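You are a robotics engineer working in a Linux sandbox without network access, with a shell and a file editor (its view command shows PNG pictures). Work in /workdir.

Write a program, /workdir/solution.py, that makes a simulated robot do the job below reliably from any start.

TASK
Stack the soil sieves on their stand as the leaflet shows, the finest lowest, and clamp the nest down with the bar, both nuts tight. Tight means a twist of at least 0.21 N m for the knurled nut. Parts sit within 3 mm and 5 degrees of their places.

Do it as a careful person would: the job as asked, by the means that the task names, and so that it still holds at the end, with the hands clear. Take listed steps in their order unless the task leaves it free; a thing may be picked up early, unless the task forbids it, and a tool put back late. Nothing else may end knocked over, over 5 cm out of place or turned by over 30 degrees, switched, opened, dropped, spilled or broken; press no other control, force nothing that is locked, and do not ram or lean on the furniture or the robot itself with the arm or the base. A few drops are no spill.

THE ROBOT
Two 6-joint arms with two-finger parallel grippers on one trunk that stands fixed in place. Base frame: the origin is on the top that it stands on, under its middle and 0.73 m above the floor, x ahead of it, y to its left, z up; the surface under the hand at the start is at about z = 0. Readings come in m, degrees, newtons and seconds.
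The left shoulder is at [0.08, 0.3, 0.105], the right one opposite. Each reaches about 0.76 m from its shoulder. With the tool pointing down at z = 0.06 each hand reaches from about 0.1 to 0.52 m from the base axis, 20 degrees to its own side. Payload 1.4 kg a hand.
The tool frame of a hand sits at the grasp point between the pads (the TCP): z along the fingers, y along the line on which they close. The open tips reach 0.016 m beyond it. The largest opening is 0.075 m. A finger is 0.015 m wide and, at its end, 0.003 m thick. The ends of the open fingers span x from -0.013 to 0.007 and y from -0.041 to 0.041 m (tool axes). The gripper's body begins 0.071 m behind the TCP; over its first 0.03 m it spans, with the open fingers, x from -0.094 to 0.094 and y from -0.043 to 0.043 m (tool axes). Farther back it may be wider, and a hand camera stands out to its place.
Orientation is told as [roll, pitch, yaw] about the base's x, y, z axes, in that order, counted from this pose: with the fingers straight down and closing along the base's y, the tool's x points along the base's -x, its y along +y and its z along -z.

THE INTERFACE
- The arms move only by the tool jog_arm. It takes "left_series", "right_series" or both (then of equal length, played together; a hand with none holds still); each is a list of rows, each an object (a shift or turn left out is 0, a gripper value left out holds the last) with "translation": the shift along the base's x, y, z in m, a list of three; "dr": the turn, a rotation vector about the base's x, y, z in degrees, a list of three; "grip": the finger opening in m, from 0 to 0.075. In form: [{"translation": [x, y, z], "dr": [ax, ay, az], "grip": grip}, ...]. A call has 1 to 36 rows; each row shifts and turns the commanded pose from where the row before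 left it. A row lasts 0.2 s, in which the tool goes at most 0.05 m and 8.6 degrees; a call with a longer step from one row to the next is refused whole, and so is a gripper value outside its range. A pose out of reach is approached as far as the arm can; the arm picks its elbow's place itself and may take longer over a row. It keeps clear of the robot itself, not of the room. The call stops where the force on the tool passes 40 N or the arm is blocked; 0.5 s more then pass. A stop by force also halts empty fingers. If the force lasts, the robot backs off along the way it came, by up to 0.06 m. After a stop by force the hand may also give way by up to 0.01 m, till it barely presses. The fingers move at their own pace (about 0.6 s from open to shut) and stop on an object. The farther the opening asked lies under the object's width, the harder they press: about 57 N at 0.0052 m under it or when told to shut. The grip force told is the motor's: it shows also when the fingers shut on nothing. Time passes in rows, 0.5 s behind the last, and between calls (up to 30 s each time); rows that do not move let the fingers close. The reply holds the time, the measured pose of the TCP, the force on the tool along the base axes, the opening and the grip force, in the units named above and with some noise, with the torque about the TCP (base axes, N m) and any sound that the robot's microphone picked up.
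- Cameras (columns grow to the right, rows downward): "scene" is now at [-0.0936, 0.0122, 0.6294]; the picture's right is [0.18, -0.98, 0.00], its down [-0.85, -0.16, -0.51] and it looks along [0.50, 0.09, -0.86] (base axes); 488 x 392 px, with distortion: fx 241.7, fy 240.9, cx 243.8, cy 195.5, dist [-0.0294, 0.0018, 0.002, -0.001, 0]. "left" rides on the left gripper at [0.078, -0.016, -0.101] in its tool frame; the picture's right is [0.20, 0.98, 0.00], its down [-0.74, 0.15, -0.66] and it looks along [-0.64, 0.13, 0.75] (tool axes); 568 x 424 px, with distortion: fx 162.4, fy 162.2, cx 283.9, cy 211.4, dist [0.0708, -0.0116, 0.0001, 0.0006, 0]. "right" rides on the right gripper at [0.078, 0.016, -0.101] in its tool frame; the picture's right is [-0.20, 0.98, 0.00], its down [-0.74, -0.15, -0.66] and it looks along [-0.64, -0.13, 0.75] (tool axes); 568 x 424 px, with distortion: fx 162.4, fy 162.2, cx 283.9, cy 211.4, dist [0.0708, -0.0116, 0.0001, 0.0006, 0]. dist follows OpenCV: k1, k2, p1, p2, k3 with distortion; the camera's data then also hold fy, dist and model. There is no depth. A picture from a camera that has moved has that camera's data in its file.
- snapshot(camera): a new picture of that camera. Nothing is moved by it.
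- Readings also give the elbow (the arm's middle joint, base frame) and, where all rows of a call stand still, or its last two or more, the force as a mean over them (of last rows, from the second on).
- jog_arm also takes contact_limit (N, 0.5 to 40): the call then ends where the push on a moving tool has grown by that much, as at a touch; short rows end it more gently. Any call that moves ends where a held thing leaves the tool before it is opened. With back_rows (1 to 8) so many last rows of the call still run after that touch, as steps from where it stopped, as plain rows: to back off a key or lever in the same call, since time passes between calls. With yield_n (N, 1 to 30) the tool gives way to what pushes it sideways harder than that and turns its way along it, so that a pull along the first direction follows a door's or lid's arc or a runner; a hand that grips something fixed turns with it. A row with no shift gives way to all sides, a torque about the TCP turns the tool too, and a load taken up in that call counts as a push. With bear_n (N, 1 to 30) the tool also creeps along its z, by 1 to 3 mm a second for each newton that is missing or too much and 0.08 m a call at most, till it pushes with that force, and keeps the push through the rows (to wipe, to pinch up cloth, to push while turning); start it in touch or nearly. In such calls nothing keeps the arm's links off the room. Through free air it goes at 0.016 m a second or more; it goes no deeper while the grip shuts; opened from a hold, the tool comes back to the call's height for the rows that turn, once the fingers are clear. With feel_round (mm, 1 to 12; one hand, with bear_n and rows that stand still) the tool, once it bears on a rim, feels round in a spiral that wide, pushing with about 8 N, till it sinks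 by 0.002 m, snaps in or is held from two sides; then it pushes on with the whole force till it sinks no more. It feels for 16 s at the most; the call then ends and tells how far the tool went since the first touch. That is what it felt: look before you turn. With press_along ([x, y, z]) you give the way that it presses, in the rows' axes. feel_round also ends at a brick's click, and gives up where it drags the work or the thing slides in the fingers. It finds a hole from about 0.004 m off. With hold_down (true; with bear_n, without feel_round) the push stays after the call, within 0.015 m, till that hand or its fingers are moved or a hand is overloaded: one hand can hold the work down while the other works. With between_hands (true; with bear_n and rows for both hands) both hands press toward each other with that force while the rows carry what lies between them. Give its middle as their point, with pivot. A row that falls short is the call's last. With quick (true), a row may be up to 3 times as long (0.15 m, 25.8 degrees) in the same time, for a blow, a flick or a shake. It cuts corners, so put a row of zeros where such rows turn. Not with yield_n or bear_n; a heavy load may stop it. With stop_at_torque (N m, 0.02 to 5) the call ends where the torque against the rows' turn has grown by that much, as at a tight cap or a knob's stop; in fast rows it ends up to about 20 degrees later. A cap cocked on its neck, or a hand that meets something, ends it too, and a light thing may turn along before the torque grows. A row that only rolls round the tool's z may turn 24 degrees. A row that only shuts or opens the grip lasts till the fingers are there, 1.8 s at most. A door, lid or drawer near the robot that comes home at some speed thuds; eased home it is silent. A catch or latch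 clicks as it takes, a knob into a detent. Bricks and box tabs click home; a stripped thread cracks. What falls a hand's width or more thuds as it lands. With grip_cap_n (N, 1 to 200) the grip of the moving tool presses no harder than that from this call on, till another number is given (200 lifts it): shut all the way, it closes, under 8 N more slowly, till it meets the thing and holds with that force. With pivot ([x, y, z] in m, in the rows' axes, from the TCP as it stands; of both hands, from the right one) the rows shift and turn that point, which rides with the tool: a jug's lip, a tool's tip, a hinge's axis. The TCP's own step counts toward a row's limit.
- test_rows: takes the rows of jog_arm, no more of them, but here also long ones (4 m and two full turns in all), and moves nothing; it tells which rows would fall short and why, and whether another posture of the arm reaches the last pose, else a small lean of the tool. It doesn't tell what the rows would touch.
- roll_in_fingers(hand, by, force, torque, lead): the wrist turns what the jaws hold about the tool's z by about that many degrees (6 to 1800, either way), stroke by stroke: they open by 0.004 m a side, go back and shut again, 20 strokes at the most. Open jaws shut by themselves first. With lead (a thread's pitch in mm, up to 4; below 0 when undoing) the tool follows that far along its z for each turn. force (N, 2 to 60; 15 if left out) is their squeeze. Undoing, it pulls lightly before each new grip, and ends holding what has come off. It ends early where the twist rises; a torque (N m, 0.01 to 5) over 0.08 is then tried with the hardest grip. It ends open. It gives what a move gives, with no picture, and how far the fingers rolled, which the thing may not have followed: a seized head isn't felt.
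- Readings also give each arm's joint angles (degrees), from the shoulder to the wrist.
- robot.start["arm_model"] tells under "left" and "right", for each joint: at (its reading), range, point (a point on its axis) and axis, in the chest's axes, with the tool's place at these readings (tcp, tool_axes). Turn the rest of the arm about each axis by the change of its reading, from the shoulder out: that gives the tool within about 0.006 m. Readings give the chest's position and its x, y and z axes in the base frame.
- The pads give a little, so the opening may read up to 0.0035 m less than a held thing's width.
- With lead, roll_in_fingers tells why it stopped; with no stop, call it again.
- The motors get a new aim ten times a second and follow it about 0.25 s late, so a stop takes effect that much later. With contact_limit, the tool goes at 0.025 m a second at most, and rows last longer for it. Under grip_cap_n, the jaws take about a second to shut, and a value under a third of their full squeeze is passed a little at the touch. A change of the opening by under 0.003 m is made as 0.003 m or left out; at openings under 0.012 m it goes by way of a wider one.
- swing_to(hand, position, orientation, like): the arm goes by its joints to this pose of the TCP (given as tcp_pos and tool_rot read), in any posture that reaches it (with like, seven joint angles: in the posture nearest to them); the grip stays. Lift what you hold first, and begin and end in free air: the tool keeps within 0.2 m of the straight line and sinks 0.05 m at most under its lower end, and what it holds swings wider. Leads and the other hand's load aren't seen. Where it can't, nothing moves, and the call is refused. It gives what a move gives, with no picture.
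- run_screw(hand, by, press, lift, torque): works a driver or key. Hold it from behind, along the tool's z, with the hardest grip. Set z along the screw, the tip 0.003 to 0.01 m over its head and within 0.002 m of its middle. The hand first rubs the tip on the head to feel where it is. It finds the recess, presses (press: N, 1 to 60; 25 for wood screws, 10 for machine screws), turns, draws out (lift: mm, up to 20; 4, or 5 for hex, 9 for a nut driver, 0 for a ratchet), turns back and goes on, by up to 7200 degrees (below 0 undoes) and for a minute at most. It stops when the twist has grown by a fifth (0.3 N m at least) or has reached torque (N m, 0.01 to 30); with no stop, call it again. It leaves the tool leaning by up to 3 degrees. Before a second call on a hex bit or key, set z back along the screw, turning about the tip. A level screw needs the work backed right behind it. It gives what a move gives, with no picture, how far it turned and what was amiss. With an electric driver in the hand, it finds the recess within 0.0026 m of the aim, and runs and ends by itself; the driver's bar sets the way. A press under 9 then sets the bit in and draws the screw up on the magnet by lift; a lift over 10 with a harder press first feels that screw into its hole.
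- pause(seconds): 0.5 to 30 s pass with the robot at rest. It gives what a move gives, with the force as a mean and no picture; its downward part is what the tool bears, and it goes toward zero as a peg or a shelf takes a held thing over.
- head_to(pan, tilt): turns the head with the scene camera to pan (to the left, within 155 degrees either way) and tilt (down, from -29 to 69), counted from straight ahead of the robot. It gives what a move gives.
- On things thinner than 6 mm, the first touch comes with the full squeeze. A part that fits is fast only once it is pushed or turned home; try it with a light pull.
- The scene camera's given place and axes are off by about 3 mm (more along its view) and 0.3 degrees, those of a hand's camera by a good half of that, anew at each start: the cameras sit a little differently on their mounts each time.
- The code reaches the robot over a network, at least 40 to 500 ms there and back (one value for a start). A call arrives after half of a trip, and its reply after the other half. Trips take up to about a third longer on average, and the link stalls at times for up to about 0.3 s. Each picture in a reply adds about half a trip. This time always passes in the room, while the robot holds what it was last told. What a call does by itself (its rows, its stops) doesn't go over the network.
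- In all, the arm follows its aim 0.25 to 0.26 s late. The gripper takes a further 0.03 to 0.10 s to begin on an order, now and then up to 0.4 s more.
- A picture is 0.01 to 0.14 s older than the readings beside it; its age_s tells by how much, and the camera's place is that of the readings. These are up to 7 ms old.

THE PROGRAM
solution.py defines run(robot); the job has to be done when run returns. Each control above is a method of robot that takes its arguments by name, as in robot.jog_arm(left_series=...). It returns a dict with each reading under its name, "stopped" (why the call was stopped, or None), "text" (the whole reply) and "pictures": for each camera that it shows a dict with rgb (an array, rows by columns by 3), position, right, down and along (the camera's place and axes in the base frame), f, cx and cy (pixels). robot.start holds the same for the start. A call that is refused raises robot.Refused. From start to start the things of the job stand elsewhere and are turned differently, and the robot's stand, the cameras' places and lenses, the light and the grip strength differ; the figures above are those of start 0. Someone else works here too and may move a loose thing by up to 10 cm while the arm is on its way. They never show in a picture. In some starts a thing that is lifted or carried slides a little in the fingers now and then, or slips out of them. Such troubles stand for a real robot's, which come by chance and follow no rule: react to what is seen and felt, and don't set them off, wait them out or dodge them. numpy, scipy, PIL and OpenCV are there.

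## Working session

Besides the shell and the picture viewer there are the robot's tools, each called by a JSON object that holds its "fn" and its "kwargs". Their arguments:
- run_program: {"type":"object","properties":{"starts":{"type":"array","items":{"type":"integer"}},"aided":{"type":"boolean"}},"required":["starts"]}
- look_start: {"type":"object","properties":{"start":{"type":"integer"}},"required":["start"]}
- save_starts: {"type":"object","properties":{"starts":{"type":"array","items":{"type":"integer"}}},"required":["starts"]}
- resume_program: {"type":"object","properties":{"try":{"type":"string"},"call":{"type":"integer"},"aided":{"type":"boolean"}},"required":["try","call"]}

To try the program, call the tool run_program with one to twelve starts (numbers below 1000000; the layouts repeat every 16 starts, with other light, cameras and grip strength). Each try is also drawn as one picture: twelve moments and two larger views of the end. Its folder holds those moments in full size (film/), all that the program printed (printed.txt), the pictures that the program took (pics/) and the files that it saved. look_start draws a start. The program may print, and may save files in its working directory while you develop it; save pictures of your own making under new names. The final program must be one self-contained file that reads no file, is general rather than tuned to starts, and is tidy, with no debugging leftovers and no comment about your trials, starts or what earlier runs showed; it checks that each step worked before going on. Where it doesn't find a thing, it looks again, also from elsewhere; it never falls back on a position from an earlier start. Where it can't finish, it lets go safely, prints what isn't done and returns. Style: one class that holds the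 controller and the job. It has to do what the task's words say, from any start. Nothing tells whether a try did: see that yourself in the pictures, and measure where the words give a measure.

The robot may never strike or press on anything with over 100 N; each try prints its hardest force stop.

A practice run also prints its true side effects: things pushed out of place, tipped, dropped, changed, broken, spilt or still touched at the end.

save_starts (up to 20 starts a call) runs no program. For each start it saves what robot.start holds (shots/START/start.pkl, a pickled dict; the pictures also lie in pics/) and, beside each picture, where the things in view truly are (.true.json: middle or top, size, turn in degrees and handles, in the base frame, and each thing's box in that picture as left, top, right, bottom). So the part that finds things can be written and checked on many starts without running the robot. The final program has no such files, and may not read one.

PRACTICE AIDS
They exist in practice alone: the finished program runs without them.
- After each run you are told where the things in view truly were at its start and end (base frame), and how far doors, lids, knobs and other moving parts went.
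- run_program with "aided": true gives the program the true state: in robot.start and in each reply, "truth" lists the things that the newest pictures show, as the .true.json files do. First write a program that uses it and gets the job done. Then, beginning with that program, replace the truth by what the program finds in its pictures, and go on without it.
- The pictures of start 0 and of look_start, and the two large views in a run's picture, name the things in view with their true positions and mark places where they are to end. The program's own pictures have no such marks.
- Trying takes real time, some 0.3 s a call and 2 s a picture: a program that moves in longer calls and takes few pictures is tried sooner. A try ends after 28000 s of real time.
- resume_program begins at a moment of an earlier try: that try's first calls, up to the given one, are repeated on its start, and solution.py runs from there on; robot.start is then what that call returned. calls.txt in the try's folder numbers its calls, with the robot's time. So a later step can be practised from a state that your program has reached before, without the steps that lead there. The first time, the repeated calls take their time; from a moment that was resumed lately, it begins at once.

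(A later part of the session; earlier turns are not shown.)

```bash
cd /workdir; cat src/c_control.py
```

```text
# ------------------------------------------------------------------------------ controller and job

# The filter's state starts with 30 numbers for each arm: the offsets of its joints, their play, their sag under
# gravity, and the seats of its camera and its shoulder. Then come the scene camera's seat and each thing's x, y, yaw.
ARM_ERRORS = np.r_[1, 1, 1.5, 2.5, 3.5, 4, [.08] * 3, [.12] * 3, [.5] * 6, [.0017] * 3, [.0035] * 3, .01, .01, .004, [.009] * 3]
SCENE_ERRORS = np.r_[.003, .003, .005, [.006] * 3]
SLOTS = {'left': np.arange(30), 'right': np.arange(30, 60), 'scene': np.arange(60, 66)}
NAMES = ('leaflet', 'stand', 'packet', 'lid', *SIEVES, 'pan', 'nut 1', 'nut 2', 'bar')
PARKED = np.array([0., -35, 80, 55, 0, 0])
BALL = np.array([way / norm(way) for way in product((-1, 0, 1), repeat=3) if any(way)])


class SieveJob:
    """Drives the robot through the job. A step that goes wrong raises RuntimeError, and is then tried anew."""

    def __init__(self, robot):
        self.robot, self.now = robot, robot.start
        self.random = np.random.default_rng(0)
        self.things = {name: Rec(name=name, kind=KINDS[name.split()[0]], handling=HANDLING.get(name.split()[0]),
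                                 slots=66 + 3 * i + np.arange(3), known=False, mounted=False, height=0.0)
                       for i, name in enumerate(NAMES)}
        self.stand = self.things['stand']
        self.covariance = np.diag(np.r_[ARM_ERRORS, ARM_ERRORS, SCENE_ERRORS, np.zeros(3 * len(NAMES))] ** 2)
        self.state = np.zeros(len(self.covariance))
        self.mounts = {hand: inv(self.reading(hand)) @ view_of(robot.start['pictures'][hand]).pose for hand in SIDE}
        self.last_seen_from = {hand: backward(SHOULDER[hand], self.reading(hand)) for hand in SIDE}
        self.loads = dict.fromkeys(SIDE)

    # ------------------------------------------------------------------------------ where things are

    def reading(self, hand):
        return frame(self.now[f'{hand}_tcp_pos'], Rotation.from_euler('xyz', self.now[f'{hand}_tool_rot'], degrees=True)) @ DOWN

    def opening(self, hand):
        return self.now[f'{hand}_gripper_width']

    def joint_errors(self, hand, q, state=None):
        offset, play, sag = (self.state if state is None else state)[SLOTS[hand][:18]].reshape(3, 6)
        return offset + play + sag * weight_on(q)

    def joints(self, hand):
        """The true joint angles."""
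        q = backward(SHOULDER[hand], self.reading(hand))
        return q + self.joint_errors(hand, q)

    def as_read(self, hand, q):
        return q - self.joint_errors(hand, q - self.joint_errors(hand, q))

    def shoulder(self, hand, state=None):
        return stepped(SHOULDER[hand], (self.state if state is None else state)[SLOTS[hand][24:]])

    def tool(self, hand, q=None):
        """The true pose of the tool, now or at the true joint angles q."""
        return forward(self.shoulder(hand), self.joints(hand) if q is None else q)

    def posture(self, hand, tool):
        return backward(self.shoulder(hand), tool)

    def mount(self, hand, state=None):
        return stepped(self.mounts[hand], (self.state if state is None else state)[SLOTS[hand][18:24]])

    def eye(self, view, state=None):
        """The true pose of the camera that took a picture."""
        state = self.state if state is None else state
        if view.camera == 'scene':
            return view.pose @ stepped(np.eye(4), state[SLOTS['scene']])
        q = view.q + self.joint_errors(view.camera, view.q, state)
        return forward(self.shoulder(view.camera, state), q) @ self.mount(view.camera, state)

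    def pose(self, thing, state=None):
        x, y, yaw = (self.state if state is None else state)[thing.slots]
        pose = shift(x, y, thing.height) @ turn(Z, yaw) @ thing.kind.rest
        return self.pose(self.stand, state) @ pose if thing.mounted else pose

    def hold(self, hand):
        """The pose of the held part in the tool's frame."""
        return self.mount(hand) @ self.loads[hand].pose

    def assume(self, thing, place, doubt, height=0.0, mounted=False):
        """Takes a thing to lie at (x, y, yaw), on the table or in the stand's frame, give or take doubt."""
        thing.known, thing.height, thing.mounted = True, height, mounted
        self.state[thing.slots] = place
        self.covariance[thing.slots] = self.covariance[:, thing.slots] = 0
        self.loosen(thing, doubt)

    def loosen(self, thing, doubt):
        turning = np.degrees(doubt / .06) * (len(thing.kind.yaws) > 1)
        self.covariance[thing.slots, thing.slots] += np.square([doubt, doubt, turning])

    def standing(self, but=()):
        return [thing for thing in self.things.values() if thing.known and not any(thing is other for other in but)]

    def nest(self):
        return [thing for thing in self.standing() if thing.mounted]

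    # --------------------------------------------------------------------------------------- looking

    def look(self, camera):
        view = view_of(self.robot.snapshot(camera=camera)['pictures'][camera])
        view.camera = camera
        if camera in SIDE:
            view.q = backward(SHOULDER[camera], view.pose @ inv(self.mounts[camera]))
            self.forget_play(camera, view.q)
            self.hide_fingers(view)
        to_camera = inv(self.eye(view))
        for hand in SIDE.keys() - {camera}:
            spheres = np.vstack([arm_spheres(self.shoulder(hand), self.joints(hand)),
                                 placed_spheres(self.tool(hand), np.vstack(hand_spheres(hand, self.opening(hand))))])
            for *centre, radius in placed_spheres(to_camera, spheres):
                if centre[2] > 1.5 * radius:
                    hide(view, centre + 1.1 * radius * BALL)
        return view

    def forget_play(self, hand, q):
        """A joint that has moved lies anew within its play."""
        kept, slots = np.exp(-abs(q - self.last_seen_from[hand]) / 8 - .03), SLOTS[hand][6:12]
        self.state[slots] *= kept
        self.covariance[slots] *= kept[:, None]
        self.covariance[:, slots] *= kept
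        self.covariance[slots, slots] += (1 - kept ** 2) * ARM_ERRORS[6:12] ** 2
        self.last_seen_from[hand] = q

    def hide_fingers(self, view):
        to_camera, half = inv(self.mount(view.camera)), self.opening(view.camera) / 2
        pieces = [[(x, side * (half + y), z) for z, thickness, *edges in sections for x in edges for y in (0, thickness)]
                  for side in (-1, 1) for sections in (FINGER_SECTIONS[:3], FINGER_SECTIONS[2:])]
        pieces += [product((.01, -.097), (-.045, .045), (-.064, -.09)), product((-.015, -.05), (-.03, .03), (-.09, -.17))]
        for corners in pieces:
            hide(view, carry(to_camera, list(corners)))

    def bodies(self, view, but=()):
        """The faces and the pose before the camera of all that is known."""
        to_camera = inv(self.eye(view))
        bodies = [(thing.kind.faces, to_camera @ self.pose(thing)) for thing in self.standing(but)]
        return bodies + [(load.thing.kind.faces, to_camera @ self.tool(hand) @ self.hold(hand))
                         for hand, load in self.loads.items() if load and not any(load.thing is other for other in but)]

    def expect(self, view, thing, state):
        """Where a thing should lie before the camera, and how that depends on the state."""
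        pose = inv(self.eye(view, state)) @ self.pose(thing, state)
        slopes = np.zeros((6, len(state)))
        for slot in {*SLOTS[view.camera], *thing.slots, *self.stand.slots}:
            nudged = state + 1e-6 * (np.arange(len(state)) == slot)
            slopes[:, slot] = gap(inv(self.eye(view, nudged)) @ self.pose(thing, nudged), pose) / 1e-6
        return pose, slopes

    def sight(self, view, thing):
        """Whether a thing is at its place, or None if the picture can't tell. What is seen goes into the filter."""
        parts = self.nest() if thing is self.stand else []
        faces = thing.kind.faces + [face for part in parts
                                    for face in raised(part.kind.faces, *self.state[part.slots[:2]], part.height)]
        guess, slopes = self.expect(view, thing, self.state)
        leeway_ = 1.5 * slopes @ self.covariance @ slopes.T + spread(.0008, .4)
        found = fit(view, faces, guess, leeway_, self.bodies(view, [thing, *parts]))
        if found is None or found.evidence < 12:
            return None
        if found.score < .45 or found.surprise > 25:
            return False
        place, size = guess[:3, 3], thing.kind.solids[0][1][:2].max()
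        blur = thing.kind.blur * norm(place) / view.lens[0, 0]
        noise = spread(blur, np.degrees(blur / size))
        noise[:3, :3] += np.outer(place, place) * (blur / size) ** 2
        pull, state = np.linalg.solve(leeway_, gap(found.pose, guess)), self.state
        for _ in range(3):
            guess, slopes = self.expect(view, thing, state)
            news = found.information @ (gap(found.pose, guess) + slopes @ (state - self.state)) + pull
            gain = self.covariance @ slopes.T @ inv(np.eye(6) + found.information @ (noise + slopes @ self.covariance @ slopes.T))
            state = self.state + gain @ news
        covariance = self.covariance - gain @ found.information @ slopes @ self.covariance
        self.state, self.covariance = state, (covariance + covariance.T) / 2
        return True

    def seek(self, view, thing, reach):
        """Searches a picture for a thing, within reach of where it was last thought to be."""
        eye, near = self.eye(view), self.state[thing.slots[:2]]
        top = top_view(view, eye, self.bodies(view, [thing] + (self.nest() if thing is self.stand else [])))
        state, covariance, before = self.state.copy(), self.covariance.copy(), dict(vars(thing))
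        for merit, x, y, yaw in spot(top, eye, thing.kind, near - reach, near + reach):
            if merit > .55:
                if thing is self.stand and before['known']:
                    yaw += 180 * round((state[thing.slots[2]] - yaw) / 180)
                self.assume(thing, (x, y, yaw), .006)
                if self.sight(view, thing):
                    return True
        self.state, self.covariance = state, covariance
        vars(thing).update(before)
        return False

    def review(self, view, reach=.8, but=()):
        """Checks the loose things that a picture shows within reach, and follows those that have been moved."""
        place = self.eye(view)[:3, 3]
        near = [thing for thing in self.standing(but) if not thing.mounted and norm(self.pose(thing)[:3, 3] - place) < reach]
        for thing in [thing for thing in near if self.sight(view, thing) is False]:
            self.seek(view, thing, .14)

    def viewpoint(self, hand, target, span, unlike=()):
        """Joint angles in free air from which the hand's camera sees a point, as unlike some others as can be."""
        outward = np.degrees(np.arctan2(*(target - SHOULDER[hand][:3, 3])[1::-1]))
        azimuth, tilt, roll = self.random.uniform((-55, 0, -35), (55, 55, 35), (400, 3)).T
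        cameras = pointing(outward + azimuth, tilt) @ turn(Z, roll) @ self.mount(hand)
        askew = self.random.uniform(-.4, .4, (400, 3)) * (1, 1, 0) + (0, 0, 1)
        cameras[:, :3, 3] = target - span * np.einsum('nij,nj->ni', cameras[:, :3, :3], askew)
        q = self.posture(hand, cameras @ inv(self.mount(hand)))
        q = q[self.leeway(hand, q) > 5]
        room = self.clearance(hand, q)
        if not len(q) or room.max() < .025:
            return None
        novelty = np.min([norm(q - other, axis=1) for other in unlike] + [np.full(len(q), 70)], 0)
        return q[np.argmax(np.minimum(room, .06) * 2000 + novelty)]

    def look_at(self, hand, target, span, unlike=()):
        q = self.viewpoint(hand, np.array(target, float), span, unlike)
        if q is None:
            return None
        self.travel(hand, q)
        return self.look(hand)

    def find(self, thing):
        """Searches the whole table for a thing: with the scene camera, and then with the hands' cameras."""
        thing.known = False
        for hand in SIDE:
            self.park(hand)
        for pan in (0, 35, -35, 0):
            self.turn_head(pan)
            if self.seek(self.look('scene'), thing, 2):
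                return self.turn_head(0)
        for hand in SIDE:
            for x, y in ((.45, .05), (.2, .05), (.55, .3), (.35, .35), (.45, .55), (.25, .55)):
                view = self.look_at(hand, (x, y * SIDE[hand], 0), .33)
                if view and self.seek(view, thing, 2):
                    return self.park(hand)
            self.park(hand)
        raise RuntimeError(f'the {thing.name} is not to be found')

    def turn_head(self, pan):
        if norm(np.subtract(self.now['head pan, tilt'], (pan, 56))) > 1:
            self.now = self.robot.head_to(pan=pan, tilt=56)

    def watch(self, view):
        """Finds how the held part lies in the fingers; tells whether it is still there."""
        load, to_camera = self.loads[view.camera], inv(self.mount(view.camera))
        axes = np.kron(np.eye(2), to_camera[:3, :3])
        axes[:3, 3:] = np.cross(to_camera[:3, :3].T, load.pose[:3, 3] - to_camera[:3, 3]).T
        slip = axes @ np.diag(np.square([.001, .0007, .001, .015, .03, .015])) @ axes.T
        for scale in (1, 16):
            found = fit(view, load.thing.kind.faces, load.pose, scale * slip, self.bodies(view, [load.thing]))
            if found and found.score > .5:
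                load.pose = found.pose
                return True
        return False

    # ---------------------------------------------------------------------------------------- moving

    def leeway(self, hand, q):
        return np.minimum(leeway(self.as_read(hand, q)), leeway(q) + 2)

    def solids(self, touching=()):
        """What stands in the way. Of things that may be touched, only the stand's rods count."""
        solids = []
        for thing in self.standing():
            first = 2 * any(thing is other for other in touching)
            solids += [(self.pose(thing) @ inv(thing.kind.rest) @ pose, size) for pose, size in thing.kind.solids[first:]]
        sides = [self.state[thing.slots[1]] for thing in self.standing()]
        walls = [slab((-1, max([.46] + sides) + .13, 0), (1, 2, 1)), slab((-1, -2, 0), (1, min([-.46] + sides) - .16, 1))]
        return solids + FIXTURES + walls + ([] if touching else [TABLE_TOP])

    def clearance(self, hand, q, opening=None, load=None, touching=()):
        """The room around the arm at each of the joint angles q. The load is a thing with its pose in the tool's
        frame; it and the fingers may come up to the table and to other things if they are touching these."""
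        if load is None and self.loads[hand]:
            load = self.loads[hand].thing, self.hold(hand)
        fingers, body = hand_spheres(hand, self.opening(hand) if opening is None else opening)
        if load:
            fingers = np.vstack([fingers, placed_spheres(load[1], cover(load[0].kind.solids))])
        tool, other = self.tool(hand, q), OTHER[hand]
        body = np.concatenate([placed_spheres(tool, body), arm_spheres(self.shoulder(hand), q)[..., 3:, :]], -2)
        knots = [*arm_spheres(self.shoulder(other), self.joints(other))[::2, :3], *carry(self.tool(other), [(0, 0, -.04), (0, 0, -.13)])]
        other_arm = [(shift(*centre), np.array([.09, .09])) for centre in knots]
        return np.minimum(distance(body, self.solids() + other_arm),
                          distance(placed_spheres(tool, fingers), self.solids(touching) + other_arm))

    def route(self, hand, goal, opening):
        """A short and roomy path of joint angles to the goal, over waypoints whose legs are checked as needed."""
        def strain(q, room):
            tipped = lean(self.tool(hand, q) @ self.hold(hand)) if self.loads[hand] else 0
            return 1 + (np.maximum(.03 - room, 0) / .008) ** 2 + (tipped / 12) ** 2

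        def shortest(nodes, neighbours):
            lengths = norm((nodes[:, None] - nodes) * (7, 7, 5, 3, 3, 2), axis=2) / 1000
            near = lengths.argsort().argsort() <= neighbours
            strains = strain(nodes, self.clearance(hand, nodes, opening))
            costs, checked = np.where(near | near.T, lengths * np.sqrt(np.outer(strains, strains)) + .02, np.inf), set()
            while len(checked) < 1000:
                total, previous = dijkstra(costs, indices=0, return_predecessors=True)
                if np.isinf(total[-1]):
                    break
                path = [len(nodes) - 1]
                while path[0]:
                    path.insert(0, previous[path[0]])
                legs = set(zip(path, path[1:])) - checked
                if not legs:
                    return nodes[path]
                for i, j in legs:
                    q = np.linspace(nodes[i], nodes[j], int(lengths[i, j] / .012) + 3)
                    room = self.clearance(hand, q, opening)
                    costs[i, j] = lengths[i, j] * strain(q, room).mean() + .02 if room.min() > least else np.inf
                checked |= legs
            raise RuntimeError(f'there is no free way for the {hand} hand')

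        start = self.joints(hand)
        ends = np.array([start, goal])
        least = min(.005, self.clearance(hand, ends, opening).min() - .002)
        bearing, out, up = np.array(list(product(np.radians(range(0, 360, 30)), (.06, .13), (.005, .05)))).T
        escapes = np.vstack([shift(out * np.cos(bearing), out * np.sin(bearing), up), shift(z=[.02, .05, .1])])
        mixed = self.tool(hand, start + self.random.random((300, 1)) * (goal - start))
        mixed = shift(*self.random.uniform((-.17, -.15, 0), (.1, .15, .2), (300, 3)).T) @ mixed
        nodes = self.posture(hand, np.vstack([mixed, *(escapes @ end for end in self.tool(hand, ends))]))
        nodes = nodes[self.leeway(hand, nodes) > 2]
        nodes = nodes[self.clearance(hand, nodes, opening) > .008]
        return shortest(shortest(np.vstack([start, nodes, goal]), 30), len(nodes))

    def jog(self, hand, rows, **options):
        self.now = self.robot.jog_arm(**{f'{hand}_series': rows}, **options)
        return self.now['stopped']

    def rows(self, hand, path):
        """The rows that lead the tool from where it is through a path of true joint angles."""
        poses = [self.reading(hand), *forward(SHOULDER[hand], self.as_read(hand, path))]
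        steps = [gap(b, a) for a, b in zip(poses, poses[1:])]
        return [{'translation': step[:3].tolist(), 'dr': np.degrees(step[3:]).tolist()} for step in steps]

    def play(self, hand, rows, **options):
        for first in range(0, len(rows), 36):
            if self.jog(hand, rows[first:first + 36], **options):
                raise RuntimeError(f'the {hand} arm was stopped: {self.now["stopped"]}')

    def travel(self, hand, goal, grip=None):
        """Goes to the true joint angles of the goal, round whatever is in the way."""
        corners = self.route(hand, goal, max(grip or 0, self.opening(hand)))
        fine = np.vstack([np.linspace(a, b, 61)[1:] for a, b in zip(corners, corners[1:])])
        poses = self.tool(hand, np.vstack([corners[0], fine]))
        steps = np.array([gap(b, a) for a, b in zip(poses, poses[1:])])
        pace = np.clip(.012 + .4 * self.clearance(hand, fine), .012, .035)
        clock = np.cumsum(np.maximum(norm(steps[:, :3], axis=1) / pace, np.degrees(norm(steps[:, 3:], axis=1)) / (200 * pace)))
        ticks = np.linspace(0, clock[-1], int(clock[-1]) + 2)[1:]
        rows = self.rows(hand, np.array([np.interp(ticks, clock, angles) for angles in fine.T]).T)
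        if grip is not None:
            rows[0]['grip'] = grip
        self.play(hand, rows + [{}])

    def park(self, hand):
        if abs(self.joints(hand) - PARKED).max() > 12:
            self.travel(hand, PARKED)

    def line(self, hand, goal, pace=.01):
        """The rows that take the tool straight to a true pose."""
        step = gap(goal, self.tool(hand))
        count = int(max(norm(step[:3]) / pace, np.degrees(norm(step[3:])) / 6)) + 1
        path = self.posture(hand, between(self.tool(hand), goal, count)[1:])
        if self.leeway(hand, path).min() < -2:
            raise RuntimeError(f'out of the {hand} arm\'s reach')
        return self.rows(hand, path)

    def reach(self, hand, goal, within=.001, tries=3):
        """Goes straight to a true pose, and makes up for what the soft joints leave undone."""
        for _ in range(tries):
            miss = gap(goal, self.tool(hand))
            if max(norm(miss[:3]), .06 * norm(miss[3:])) < within:
                break
            self.play(hand, self.line(hand, goal))

    def touch(self, hand, goal, force=3):
        """Creeps towards a true pose; tells whether something was met on the way."""
        return bool(self.jog(hand, self.line(hand, goal, .002)[:36], contact_limit=force))

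    def grip(self, hand, opening):
        self.jog(hand, [{'grip': float(opening)}])
```

```bash
cd /workdir; cat src/d_job.py; cat dev/mk.sh dev/tail.py dev/lib.py dev/show.py
```

```text
    # --------------------------------------------------------------------------------------- the job

    def survey(self):
        """Finds the things, and learns each arm's errors from a few looks at the stand."""
        for hand in SIDE:
            self.park(hand)
        self.turn_head(0)
        view = self.look('scene')
        for thing in self.things.values():
            self.seek(view, thing, 2)
        for thing in self.things.values():
            if not thing.known and thing.name != 'packet':
                self.find(thing)
        for hand in SIDE:
            visited = []
            for span in (.36, .3, .26, .24, .24):
                view = self.look_at(hand, self.pose(self.stand)[:3, 3] + (0, 0, .05), span, visited)
                if view:
                    visited.append(view.q)
                    if self.sight(view, self.stand):
                        self.review(view, .4, [self.stand])
            self.park(hand)

    def seat(self, part):
        """The true pose that a part is to take on the stand."""
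        below = [other for other in self.nest() if other is not part]
        x, y = self.state[max(below, key=lambda other: other.height).slots[:2]] if below else (0, 0)
        if part.name == 'bar':
            x, y = 0, 0
        if part.name.startswith('nut'):
            x, y = part.rod * ROD_OFFSET, 0
        return self.pose(self.stand) @ shift(x, y, part.handling.seat)

    def stance(self, hand, part, place, grip, rise, touching, loaded):
        """The merit of the best way to turn a grip round a part at a place, and the tool's pose for that."""
        tools = place @ turn(Z, np.array([0, 180]) if part.name == 'bar' else np.arange(0, 360, 6)) @ grip
        low, high = self.posture(hand, tools), self.posture(hand, shift(z=rise) @ tools)
        free = np.minimum(self.leeway(hand, low), self.leeway(hand, high))
        if free.max() < 1:
            return -1, None
        tools, low, high, free = (values[free >= 1] for values in (tools, low, high, free))
        room = np.minimum(self.clearance(hand, low, part.handling.opening, (), touching),
                          self.clearance(hand, high, part.handling.opening, (part, inv(grip)), touching))
        merit = np.where(room > .002, np.minimum(free, 10) / 10 + np.minimum(room, .02) / .02, -1) - abs(low[:, 4:]).sum(1) / 1000
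        return merit.max(), tools[merit.argmax()]

    def stance_to_take(self, hand, part, grip):
        return self.stance(hand, part, self.pose(part), grip, .04, [part, *self.nest() * part.mounted], False)

    def stance_to_fit(self, hand, part, grip):
        return self.stance(hand, part, self.seat(part), grip, part.handling.depth + .01, [self.stand, *self.nest()], True)

    def grips(self, part):
        """The tool's poses in a part's frame that hold it."""
        return [shift(-.005, aside, part.handling.height) @ pointing(0, tilt)
                for tilt in range(20, 50, 4) for aside in {part.handling.aside, -part.handling.aside}]

    def choose(self, part):
        """The hand and the grip that serve best both to take a part and to fit it."""
        plans = [(min(self.stance_to_take(hand, part, grip)[0], self.stance_to_fit(hand, part, grip)[0]) - abs(lean(grip) - 152) / 200, hand, grip)
                 for hand in SIDE for grip in self.grips(part)]
        return max(plans, key=lambda plan: plan[0])

    def take(self, hand, part, grip):
        """Picks a part up and makes sure that it hangs in the fingers."""
        self.park(OTHER[hand])
        grasp = inv(self.pose(part)) @ self.stance_to_take(hand, part, grip)[1]
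        self.travel(hand, self.posture(hand, shift(z=.04) @ self.pose(part) @ grasp), part.handling.opening)
        for rise in (.04, .027, 0):
            if rise:
                self.reach(hand, shift(z=rise) @ self.pose(part) @ grasp, .002)
            elif self.touch(hand, self.pose(part) @ grasp, 6) and gap(self.tool(hand), self.pose(part) @ grasp)[2] > .004:
                self.reach(hand, shift(z=.03) @ self.pose(part) @ grasp, .004)
                raise RuntimeError(f'the fingers met something over the {part.name}')
            view = self.look(hand)
            if not self.sight(view, part):
                self.reach(hand, shift(z=.04) @ self.pose(part) @ grasp, .004)
                if not self.seek(view, part, .14):
                    self.find(part)
                raise RuntimeError(f'the {part.name} was not where it had been')
            if rise == .04:
                self.review(view, .25, [part])
        self.reach(hand, self.pose(part) @ grasp, .0015)
        self.loads[hand] = Rec(thing=part, pose=inv(self.tool(hand) @ self.mount(hand)) @ self.pose(part))
        self.grip(hand, 0)
        part.known = False
        self.play(hand, self.line(hand, shift(z=.03) @ self.tool(hand)))
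        if not self.watch(self.look(hand)):
            raise RuntimeError(f'the {part.name} is not in the fingers')

    def observe(self, hand):
        """Looks at the held part and at the stand with what is on it."""
        view, part = self.look(hand), self.loads[hand].thing
        if not self.watch(view):
            raise RuntimeError(f'the {part.name} has left the fingers')
        if not self.sight(view, self.stand):
            raise RuntimeError('the stand is not as it was')
        if self.nest():
            self.sight(view, max(self.nest(), key=lambda other: other.height))

    def fit_part(self, hand):
        part = self.loads[hand].thing
        merit, tool = self.stance_to_fit(hand, part, inv(self.hold(hand)))
        yaw = turn(Z, heading(inv(self.seat(part)) @ tool @ self.hold(hand)))

        def goal(rise):
            return shift(z=rise) @ self.seat(part) @ yaw @ inv(self.hold(hand))

        def miss():
            return gap(self.tool(hand) @ self.hold(hand), self.seat(part) @ yaw)

        depth = part.handling.depth
        self.travel(hand, self.posture(hand, goal(depth + .01)))
        self.observe(hand)
        for rise, within in ((.006, .001), (.002, .0004)):
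            for _ in range(4):
                self.reach(hand, goal(depth + rise), within)
                self.observe(hand)
                print('   miss', miss() * ([1e3] * 3 + [57.3] * 3))
                if norm(miss()[:2]) < within:
                    break
        met = self.touch(hand, goal(-.003))
        self.observe(hand)
        print('   down', met, miss() * ([1e3] * 3 + [57.3] * 3))
        there = inv(self.pose(self.stand)) @ self.tool(hand) @ self.hold(hand)
        self.grip(hand, part.handling.opening)
        self.loads[hand] = None
        self.assume(part, (*there[:2, 3], 0), .001, part.handling.seat, True)
        self.reach(hand, shift(z=.027) @ self.tool(hand), .004)
        view = self.look(hand)
        self.sight(view, self.stand)
        self.sight(view, part)

#!/bin/bash
# usage: mk.sh  (final)  |  mk.sh script.py (development build)
cd /workdir
if [ -n "$1" ]; then cat src/[a-d]_*.py dev/tail.py $1 > solution.py; else cat src/[a-e]_*.py > solution.py; fi
python3 -m py_compile solution.py && wc -l solution.py

# ================= development wrapper
import sys,pickle,time,traceback
np.set_printoptions(precision=4,suppress=True,linewidth=170)
class Proxy:
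    def __init__(s,r): s.r=r;s.start=r.start;s.Refused=r.Refused;s.log=[('start',{},r.start)];s.truth={};s.n=0;s.note(r.start)
    def note(s,o):
        for t in o.get('truth',[]): s.truth.setdefault(t['name'],[]).append(t)
    def __getattr__(s,name):
        def f(**k):
            s.n+=1;o=getattr(s.r,name)(**k);s.log.append((name,k,o));s.note(o)
            if name!='snapshot':
                h='left' if 'left_series' in k or k.get('hand')=='left' else 'right'
                ex=[(a,b) for a,b in o.items() if 'of reach' in a or 'sound' in a or 'feel' in a]
                print('  #%d %s %s %d t%.1f'%(s.n,name[:4],h[0],len(k.get(h+'_series',[])),o['time_s']),o[h+'_tcp_pos'],'F',o[h+'_force'],'T',o[h+'_torque'],'w',o[h+'_gripper_width'],o[h+'_finger_force'],(o['stopped'] or '')[:70],ex or '',{a:b for a,b in k.items() if 'series' not in a} or '')
            return o
        return f
FITS=[]
_fit=fit
def fit(view,faces,guess,cov,others=()):
    f=_fit(view,faces,guess,cov,others);e=f and outline(view,faces,f.pose,others)
    FITS.append(dict(n=view.n,f=f and vars(f),guess=guess,px=e and e.pixels,cov=cov));return f
class Dev(SieveJob):
    def look(s,c):
        v=super().look(c);v.n=s.robot.n;s.robot.log[-1][2]['hidden']=np.packbits(v.hidden);s.robot.log[-1][2]['last']=s.now;return v
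    def tell(s,tag,v,name,r):
        F=FITS[-1];F['name']=tag+' '+name;f=F['f'];F['eye']=s.eye(v)
        print('  @%d %s %s %s %s'%(v.n,v.camera[0],tag,name,r),f and 'sc %.2f ev %d su %.1f d %s'%(f['score'],f['evidence'],f['surprise'],(gap(f['pose'],F['guess'])*([1e3]*3+[57.3]*3)).round(1)),end=' ')
    def sight(s,v,t):
        r=super().sight(v,t)
        if r is not None: s.tell('sight',v,t.name,r);print(s.state[t.slots])
        return r
    def watch(s,v):
        r=super().watch(v);s.tell('watch',v,s.loads[v.camera].thing.name,r);H=s.hold(v.camera);print((H[:3,3]*1e3).round(1),'lean %.1f'%lean(s.tool(v.camera)@H));return r
    def route(s,h,g,o):
        t=time.time();p=super().route(h,g,o);print('  route',h,len(p),'%.1fs'%(time.time()-t),'room %.3f'%min(s.clearance(h,np.linspace(a,b,30)).min() for a,b in zip(p,p[1:])));return p
    def choose(s,t):
        t0=time.time();r=super().choose(t);print('CHOOSE',t.name,'%.2f'%r[0],r[1],'tilt %.0f'%(180-lean(r[2])),r[2][:3,3],'%.1fs'%(time.time()-t0));return r
    def mark(s,tag):
        d={k:v for k,v in vars(s).items() if k!='robot'};pickle.dump(d,open('ck_%d.pkl'%s.robot.n,'wb'));print('== MARK',tag,s.robot.n,'real %.0f'%(time.time()-T0),[(v[-1]['centre'],v[-1]['tilt']) for k,v in s.robot.truth.items() if tag in k or 'stand' in k])
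    def load(s,path):
        vars(s).update(pickle.load(open(path,'rb')));s.robot.n=int(path.split('_')[-1][:-4])
        for t in s.things.values(): t.kind=KINDS[t.name.split()[0]];t.handling=HANDLING.get(t.name.split()[0])
    def report(s):
        sd=np.sqrt(np.diag(s.covariance))
        for h in SIDE: x=s.state[SLOTS[h]];print(h,x[:6].round(1),x[12:18].round(1),(x[18:21]*1e3).round(1),'base',(x[24:]*1e3).round(1),'sd',sd[SLOTS[h]][:6].round(1),(sd[SLOTS[h]][18:21]*1e3).round(1))
        for t in s.things.values(): print(t.name,t.known,s.pose(t)[:3,3],'%.1f'%heading(s.pose(t)),sd[t.slots])
def run(robot):
    global T0
    T0=time.time();out=sys.stdout;sys.stdout=open('out.txt','w');p=Proxy(robot)
    try:
        j=Dev.__new__(Dev);j.robot=p
        try: script(j,p)
        except Exception: print(traceback.format_exc());print(traceback.format_exc()[-600:],file=out)
        j.report()
    finally:
        pickle.dump(dict(log=p.log,fits=FITS,n0=p.n-len(p.log)+1),open('log.pkl','wb'));sys.stdout.close();sys.stdout=out;print('real %.0f s, %d calls'%(time.time()-T0,p.n))
import glob,pickle,json,sys,time
exec(compile(''.join(open(f).read() for f in sorted(glob.glob('/workdir/src/[a-d]_*.py'))),'/workdir/solution.py','exec'))
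np.set_printoptions(precision=4,suppress=True,linewidth=170)
NAME={'blue sieve':'blue','green sieve':'green','yellow sieve':'yellow','red sieve':'red','clamp bar':'bar','knurled nut':'nut','sieve leaflet':'leaflet','sieve lid':'lid','sieve pan':'pan','sieve stand':'stand','soil bag packet':'packet'}
def truth(s):
    T={}
    for k in (s%16,s%16+16):
      for c in ['scene','left','right']:
        for t in json.load(open(f'/workdir/shots/{k}/pics/000_{c}.true.json'))['things']: T[(NAME[t['name']],tuple(np.round(t['centre'],2)))]=t
    out=[]
    for (n,_),t in T.items():
        x,y,_=t['centre'];yaw=t['yaw']
        if n in('leaflet','packet'): yaw+=90
        W=shift(x,y)@turn(Z,yaw)
        if n=='leaflet': W=W@shift(x=-.092)
        out.append((n,W))
    return out
def start(s): return pickle.load(open(f'/workdir/shots/{s}/start.pkl','rb'))
def loadlog(pat): return pickle.load(open(glob.glob(f'/workdir/runs/{pat}/log.pkl')[0],'rb'))
def tcp_of(o,h): return frame(o[h+'_tcp_pos'],Rotation.from_euler('xyz',o[h+'_tool_rot'],degrees=True))@DOWN
def oldview(L,i):
    h,p=list(L[i][2]['pictures'].items())[0];v=view_of(p);v.name=h;v.rgb=p['rgb'];o=L[i][2]['last']
    if h!='scene':
        T=inv(v.pose)@tcp_of(o,h);w=o[h+'_gripper_width']
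        for s in(-1,1):
            for part in(FINGER_SECTIONS[:3],FINGER_SECTIONS[2:]): hide(v,carry(T,[(x,s*(w/2+y),z) for z,t,a,b in part for x in(a,b) for y in(0,t)]))
        hide(v,carry(T,list(product((.01,-.097),(-.045,.045),(-.064,-.09)))));hide(v,carry(T,list(product((-.015,-.05),(-.03,.03),(-.09,-.17)))))
    return v
def armcov(T0,mm=6,deg=3.5):
    A=np.eye(6);a=T0[:3,3]-[0,-.008,.126];A[:3,3:]=-np.cross(np.eye(3),a);return A@spread(mm/1e3,deg)@A.T
def sheet(ims,cols=4,name='sheet.png'):
    H=max(i.shape[0] for i in ims);W=max(i.shape[1] for i in ims)
    ims=[np.pad(i,((0,H-i.shape[0]),(0,W-i.shape[1]),(0,0))) for i in ims]
    while len(ims)%cols: ims.append(ims[0]*0)
    cv2.imwrite('/workdir/dev/'+name,np.vstack([np.hstack(ims[i:i+cols]) for i in range(0,len(ims),cols)])[:,:,::-1])
def crop(rgb,uv,O=400,dots=True,flip=True,pad=20):
    c=(uv.min(0)+uv.max(0))/2;S=(uv.max(0)-uv.min(0)).max()+pad;k=O/S*(-1 if flip else 1)
    im=cv2.warpAffine(rgb,np.array([[k,0,O/2-k*c[0]],[0,k,O/2-k*c[1]]]),(O,O),flags=cv2.INTER_CUBIC)
    if dots:
        for a in uv: cv2.circle(im,tuple(np.round(O/2+k*(a-c)).astype(int).tolist()),1,(255,0,255),-1)
    return im
def runlog(n,s='*'):
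    D=pickle.load(open(glob.glob('/workdir/runs/%03d_start%s/log.pkl'%(n,s))[0],'rb'));return Rec(**D)
def runview(D,n):
    o=D.log[n-D.n0][2];c,p=list(o['pictures'].items())[0];v=view_of(p);v.camera=c;v.rgb=p['rgb'];v.o=o
    v.hidden=np.unpackbits(o['hidden'])[:v.hidden.size].reshape(v.hidden.shape);return v
def loadck(path):
    j=SieveJob.__new__(SieveJob);vars(j).update(pickle.load(open(path,'rb')))
    for t in j.things.values(): t.kind=KINDS[t.name.split()[0]];t.handling=HANDLING.get(t.name.split()[0])
    return j
EXTRA={5:(.33,-.42),15:(.42,-.5)}
def fake(s):
    class R: pass
    r=R();r.start=start(s);j=SieveJob(r);j.now=dict(j.now);k=0
    for n,W in truth(s):
        if n=='nut': k+=1;n='nut %d'%k
        j.assume(j.things[n],(W[0,3],W[1,3],heading(W)),.001)
    if k<2: j.assume(j.things['nut 2'],(*EXTRA[s%16],0),.001)
    for h in SIDE: put(j,h,PARKED)
    return j
def put(j,h,q,w=None):
    T=forward(SHOULDER[h],q);j.now[h+'_tcp_pos']=T[:3,3];j.now[h+'_tool_rot']=Rotation.from_matrix((T@DOWN)[:3,:3]).as_euler('xyz',degrees=True)
    if w is not None: j.now[h+'_gripper_width']=w
# show.py run n [n ...] : pictures with fitted edges; options: -r raw, -f full
exec(open('/workdir/dev/lib.py').read())
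opt=[a for a in sys.argv[1:] if a[0]=='-'];args=[a for a in sys.argv[1:] if a[0]!='-']
D=runlog(*args[0].split(':')[:1] and [int(args[0].split(':')[0])]+args[0].split(':')[1:]);ims=[];COL=[(255,0,255),(0,255,255),(255,128,0),(0,255,0),(255,255,255),(255,255,0)]
O=int(([a[2:] for a in opt if a[1]=='s']+[640])[0]);cols=int(([a[2:] for a in opt if a[1]=='c']+[2])[0])
for n in map(int,args[1:]):
    v=runview(D,n);Fs=[F for F in D.fits if F['n']==n and F.get('px') is not None and 'name' in F]
    uv=np.array([[0,0],v.rgb.shape[1::-1]]) if '-f' in opt or not Fs else Fs[0]['px']
    c=(uv.min(0)+uv.max(0))/2;S=(uv.max(0)-uv.min(0)).max()+(0 if '-f' in opt else 40);k=O/S*(1 if v.camera=='scene' else -1)
    im=cv2.warpAffine(v.rgb,np.array([[k,0,O/2-k*c[0]],[0,k,O/2-k*c[1]]]),(O,O),flags=cv2.INTER_CUBIC)
    if '-g' in opt: im=(255*(im/255.)**.6).astype(np.uint8)
    if '-b' in opt: ims.append(im.copy())
    if '-r' not in opt:
      for F,col in zip(Fs,COL*3):
        for a in F['px']: cv2.circle(im,tuple(np.round(O/2+k*(a-c)).astype(int).tolist()),1,col,-1)
    cv2.putText(im,str(n),(5,20),0,.7,(255,255,255),2);ims.append(im)
sheet(ims,min(cols,len(ims)))
```

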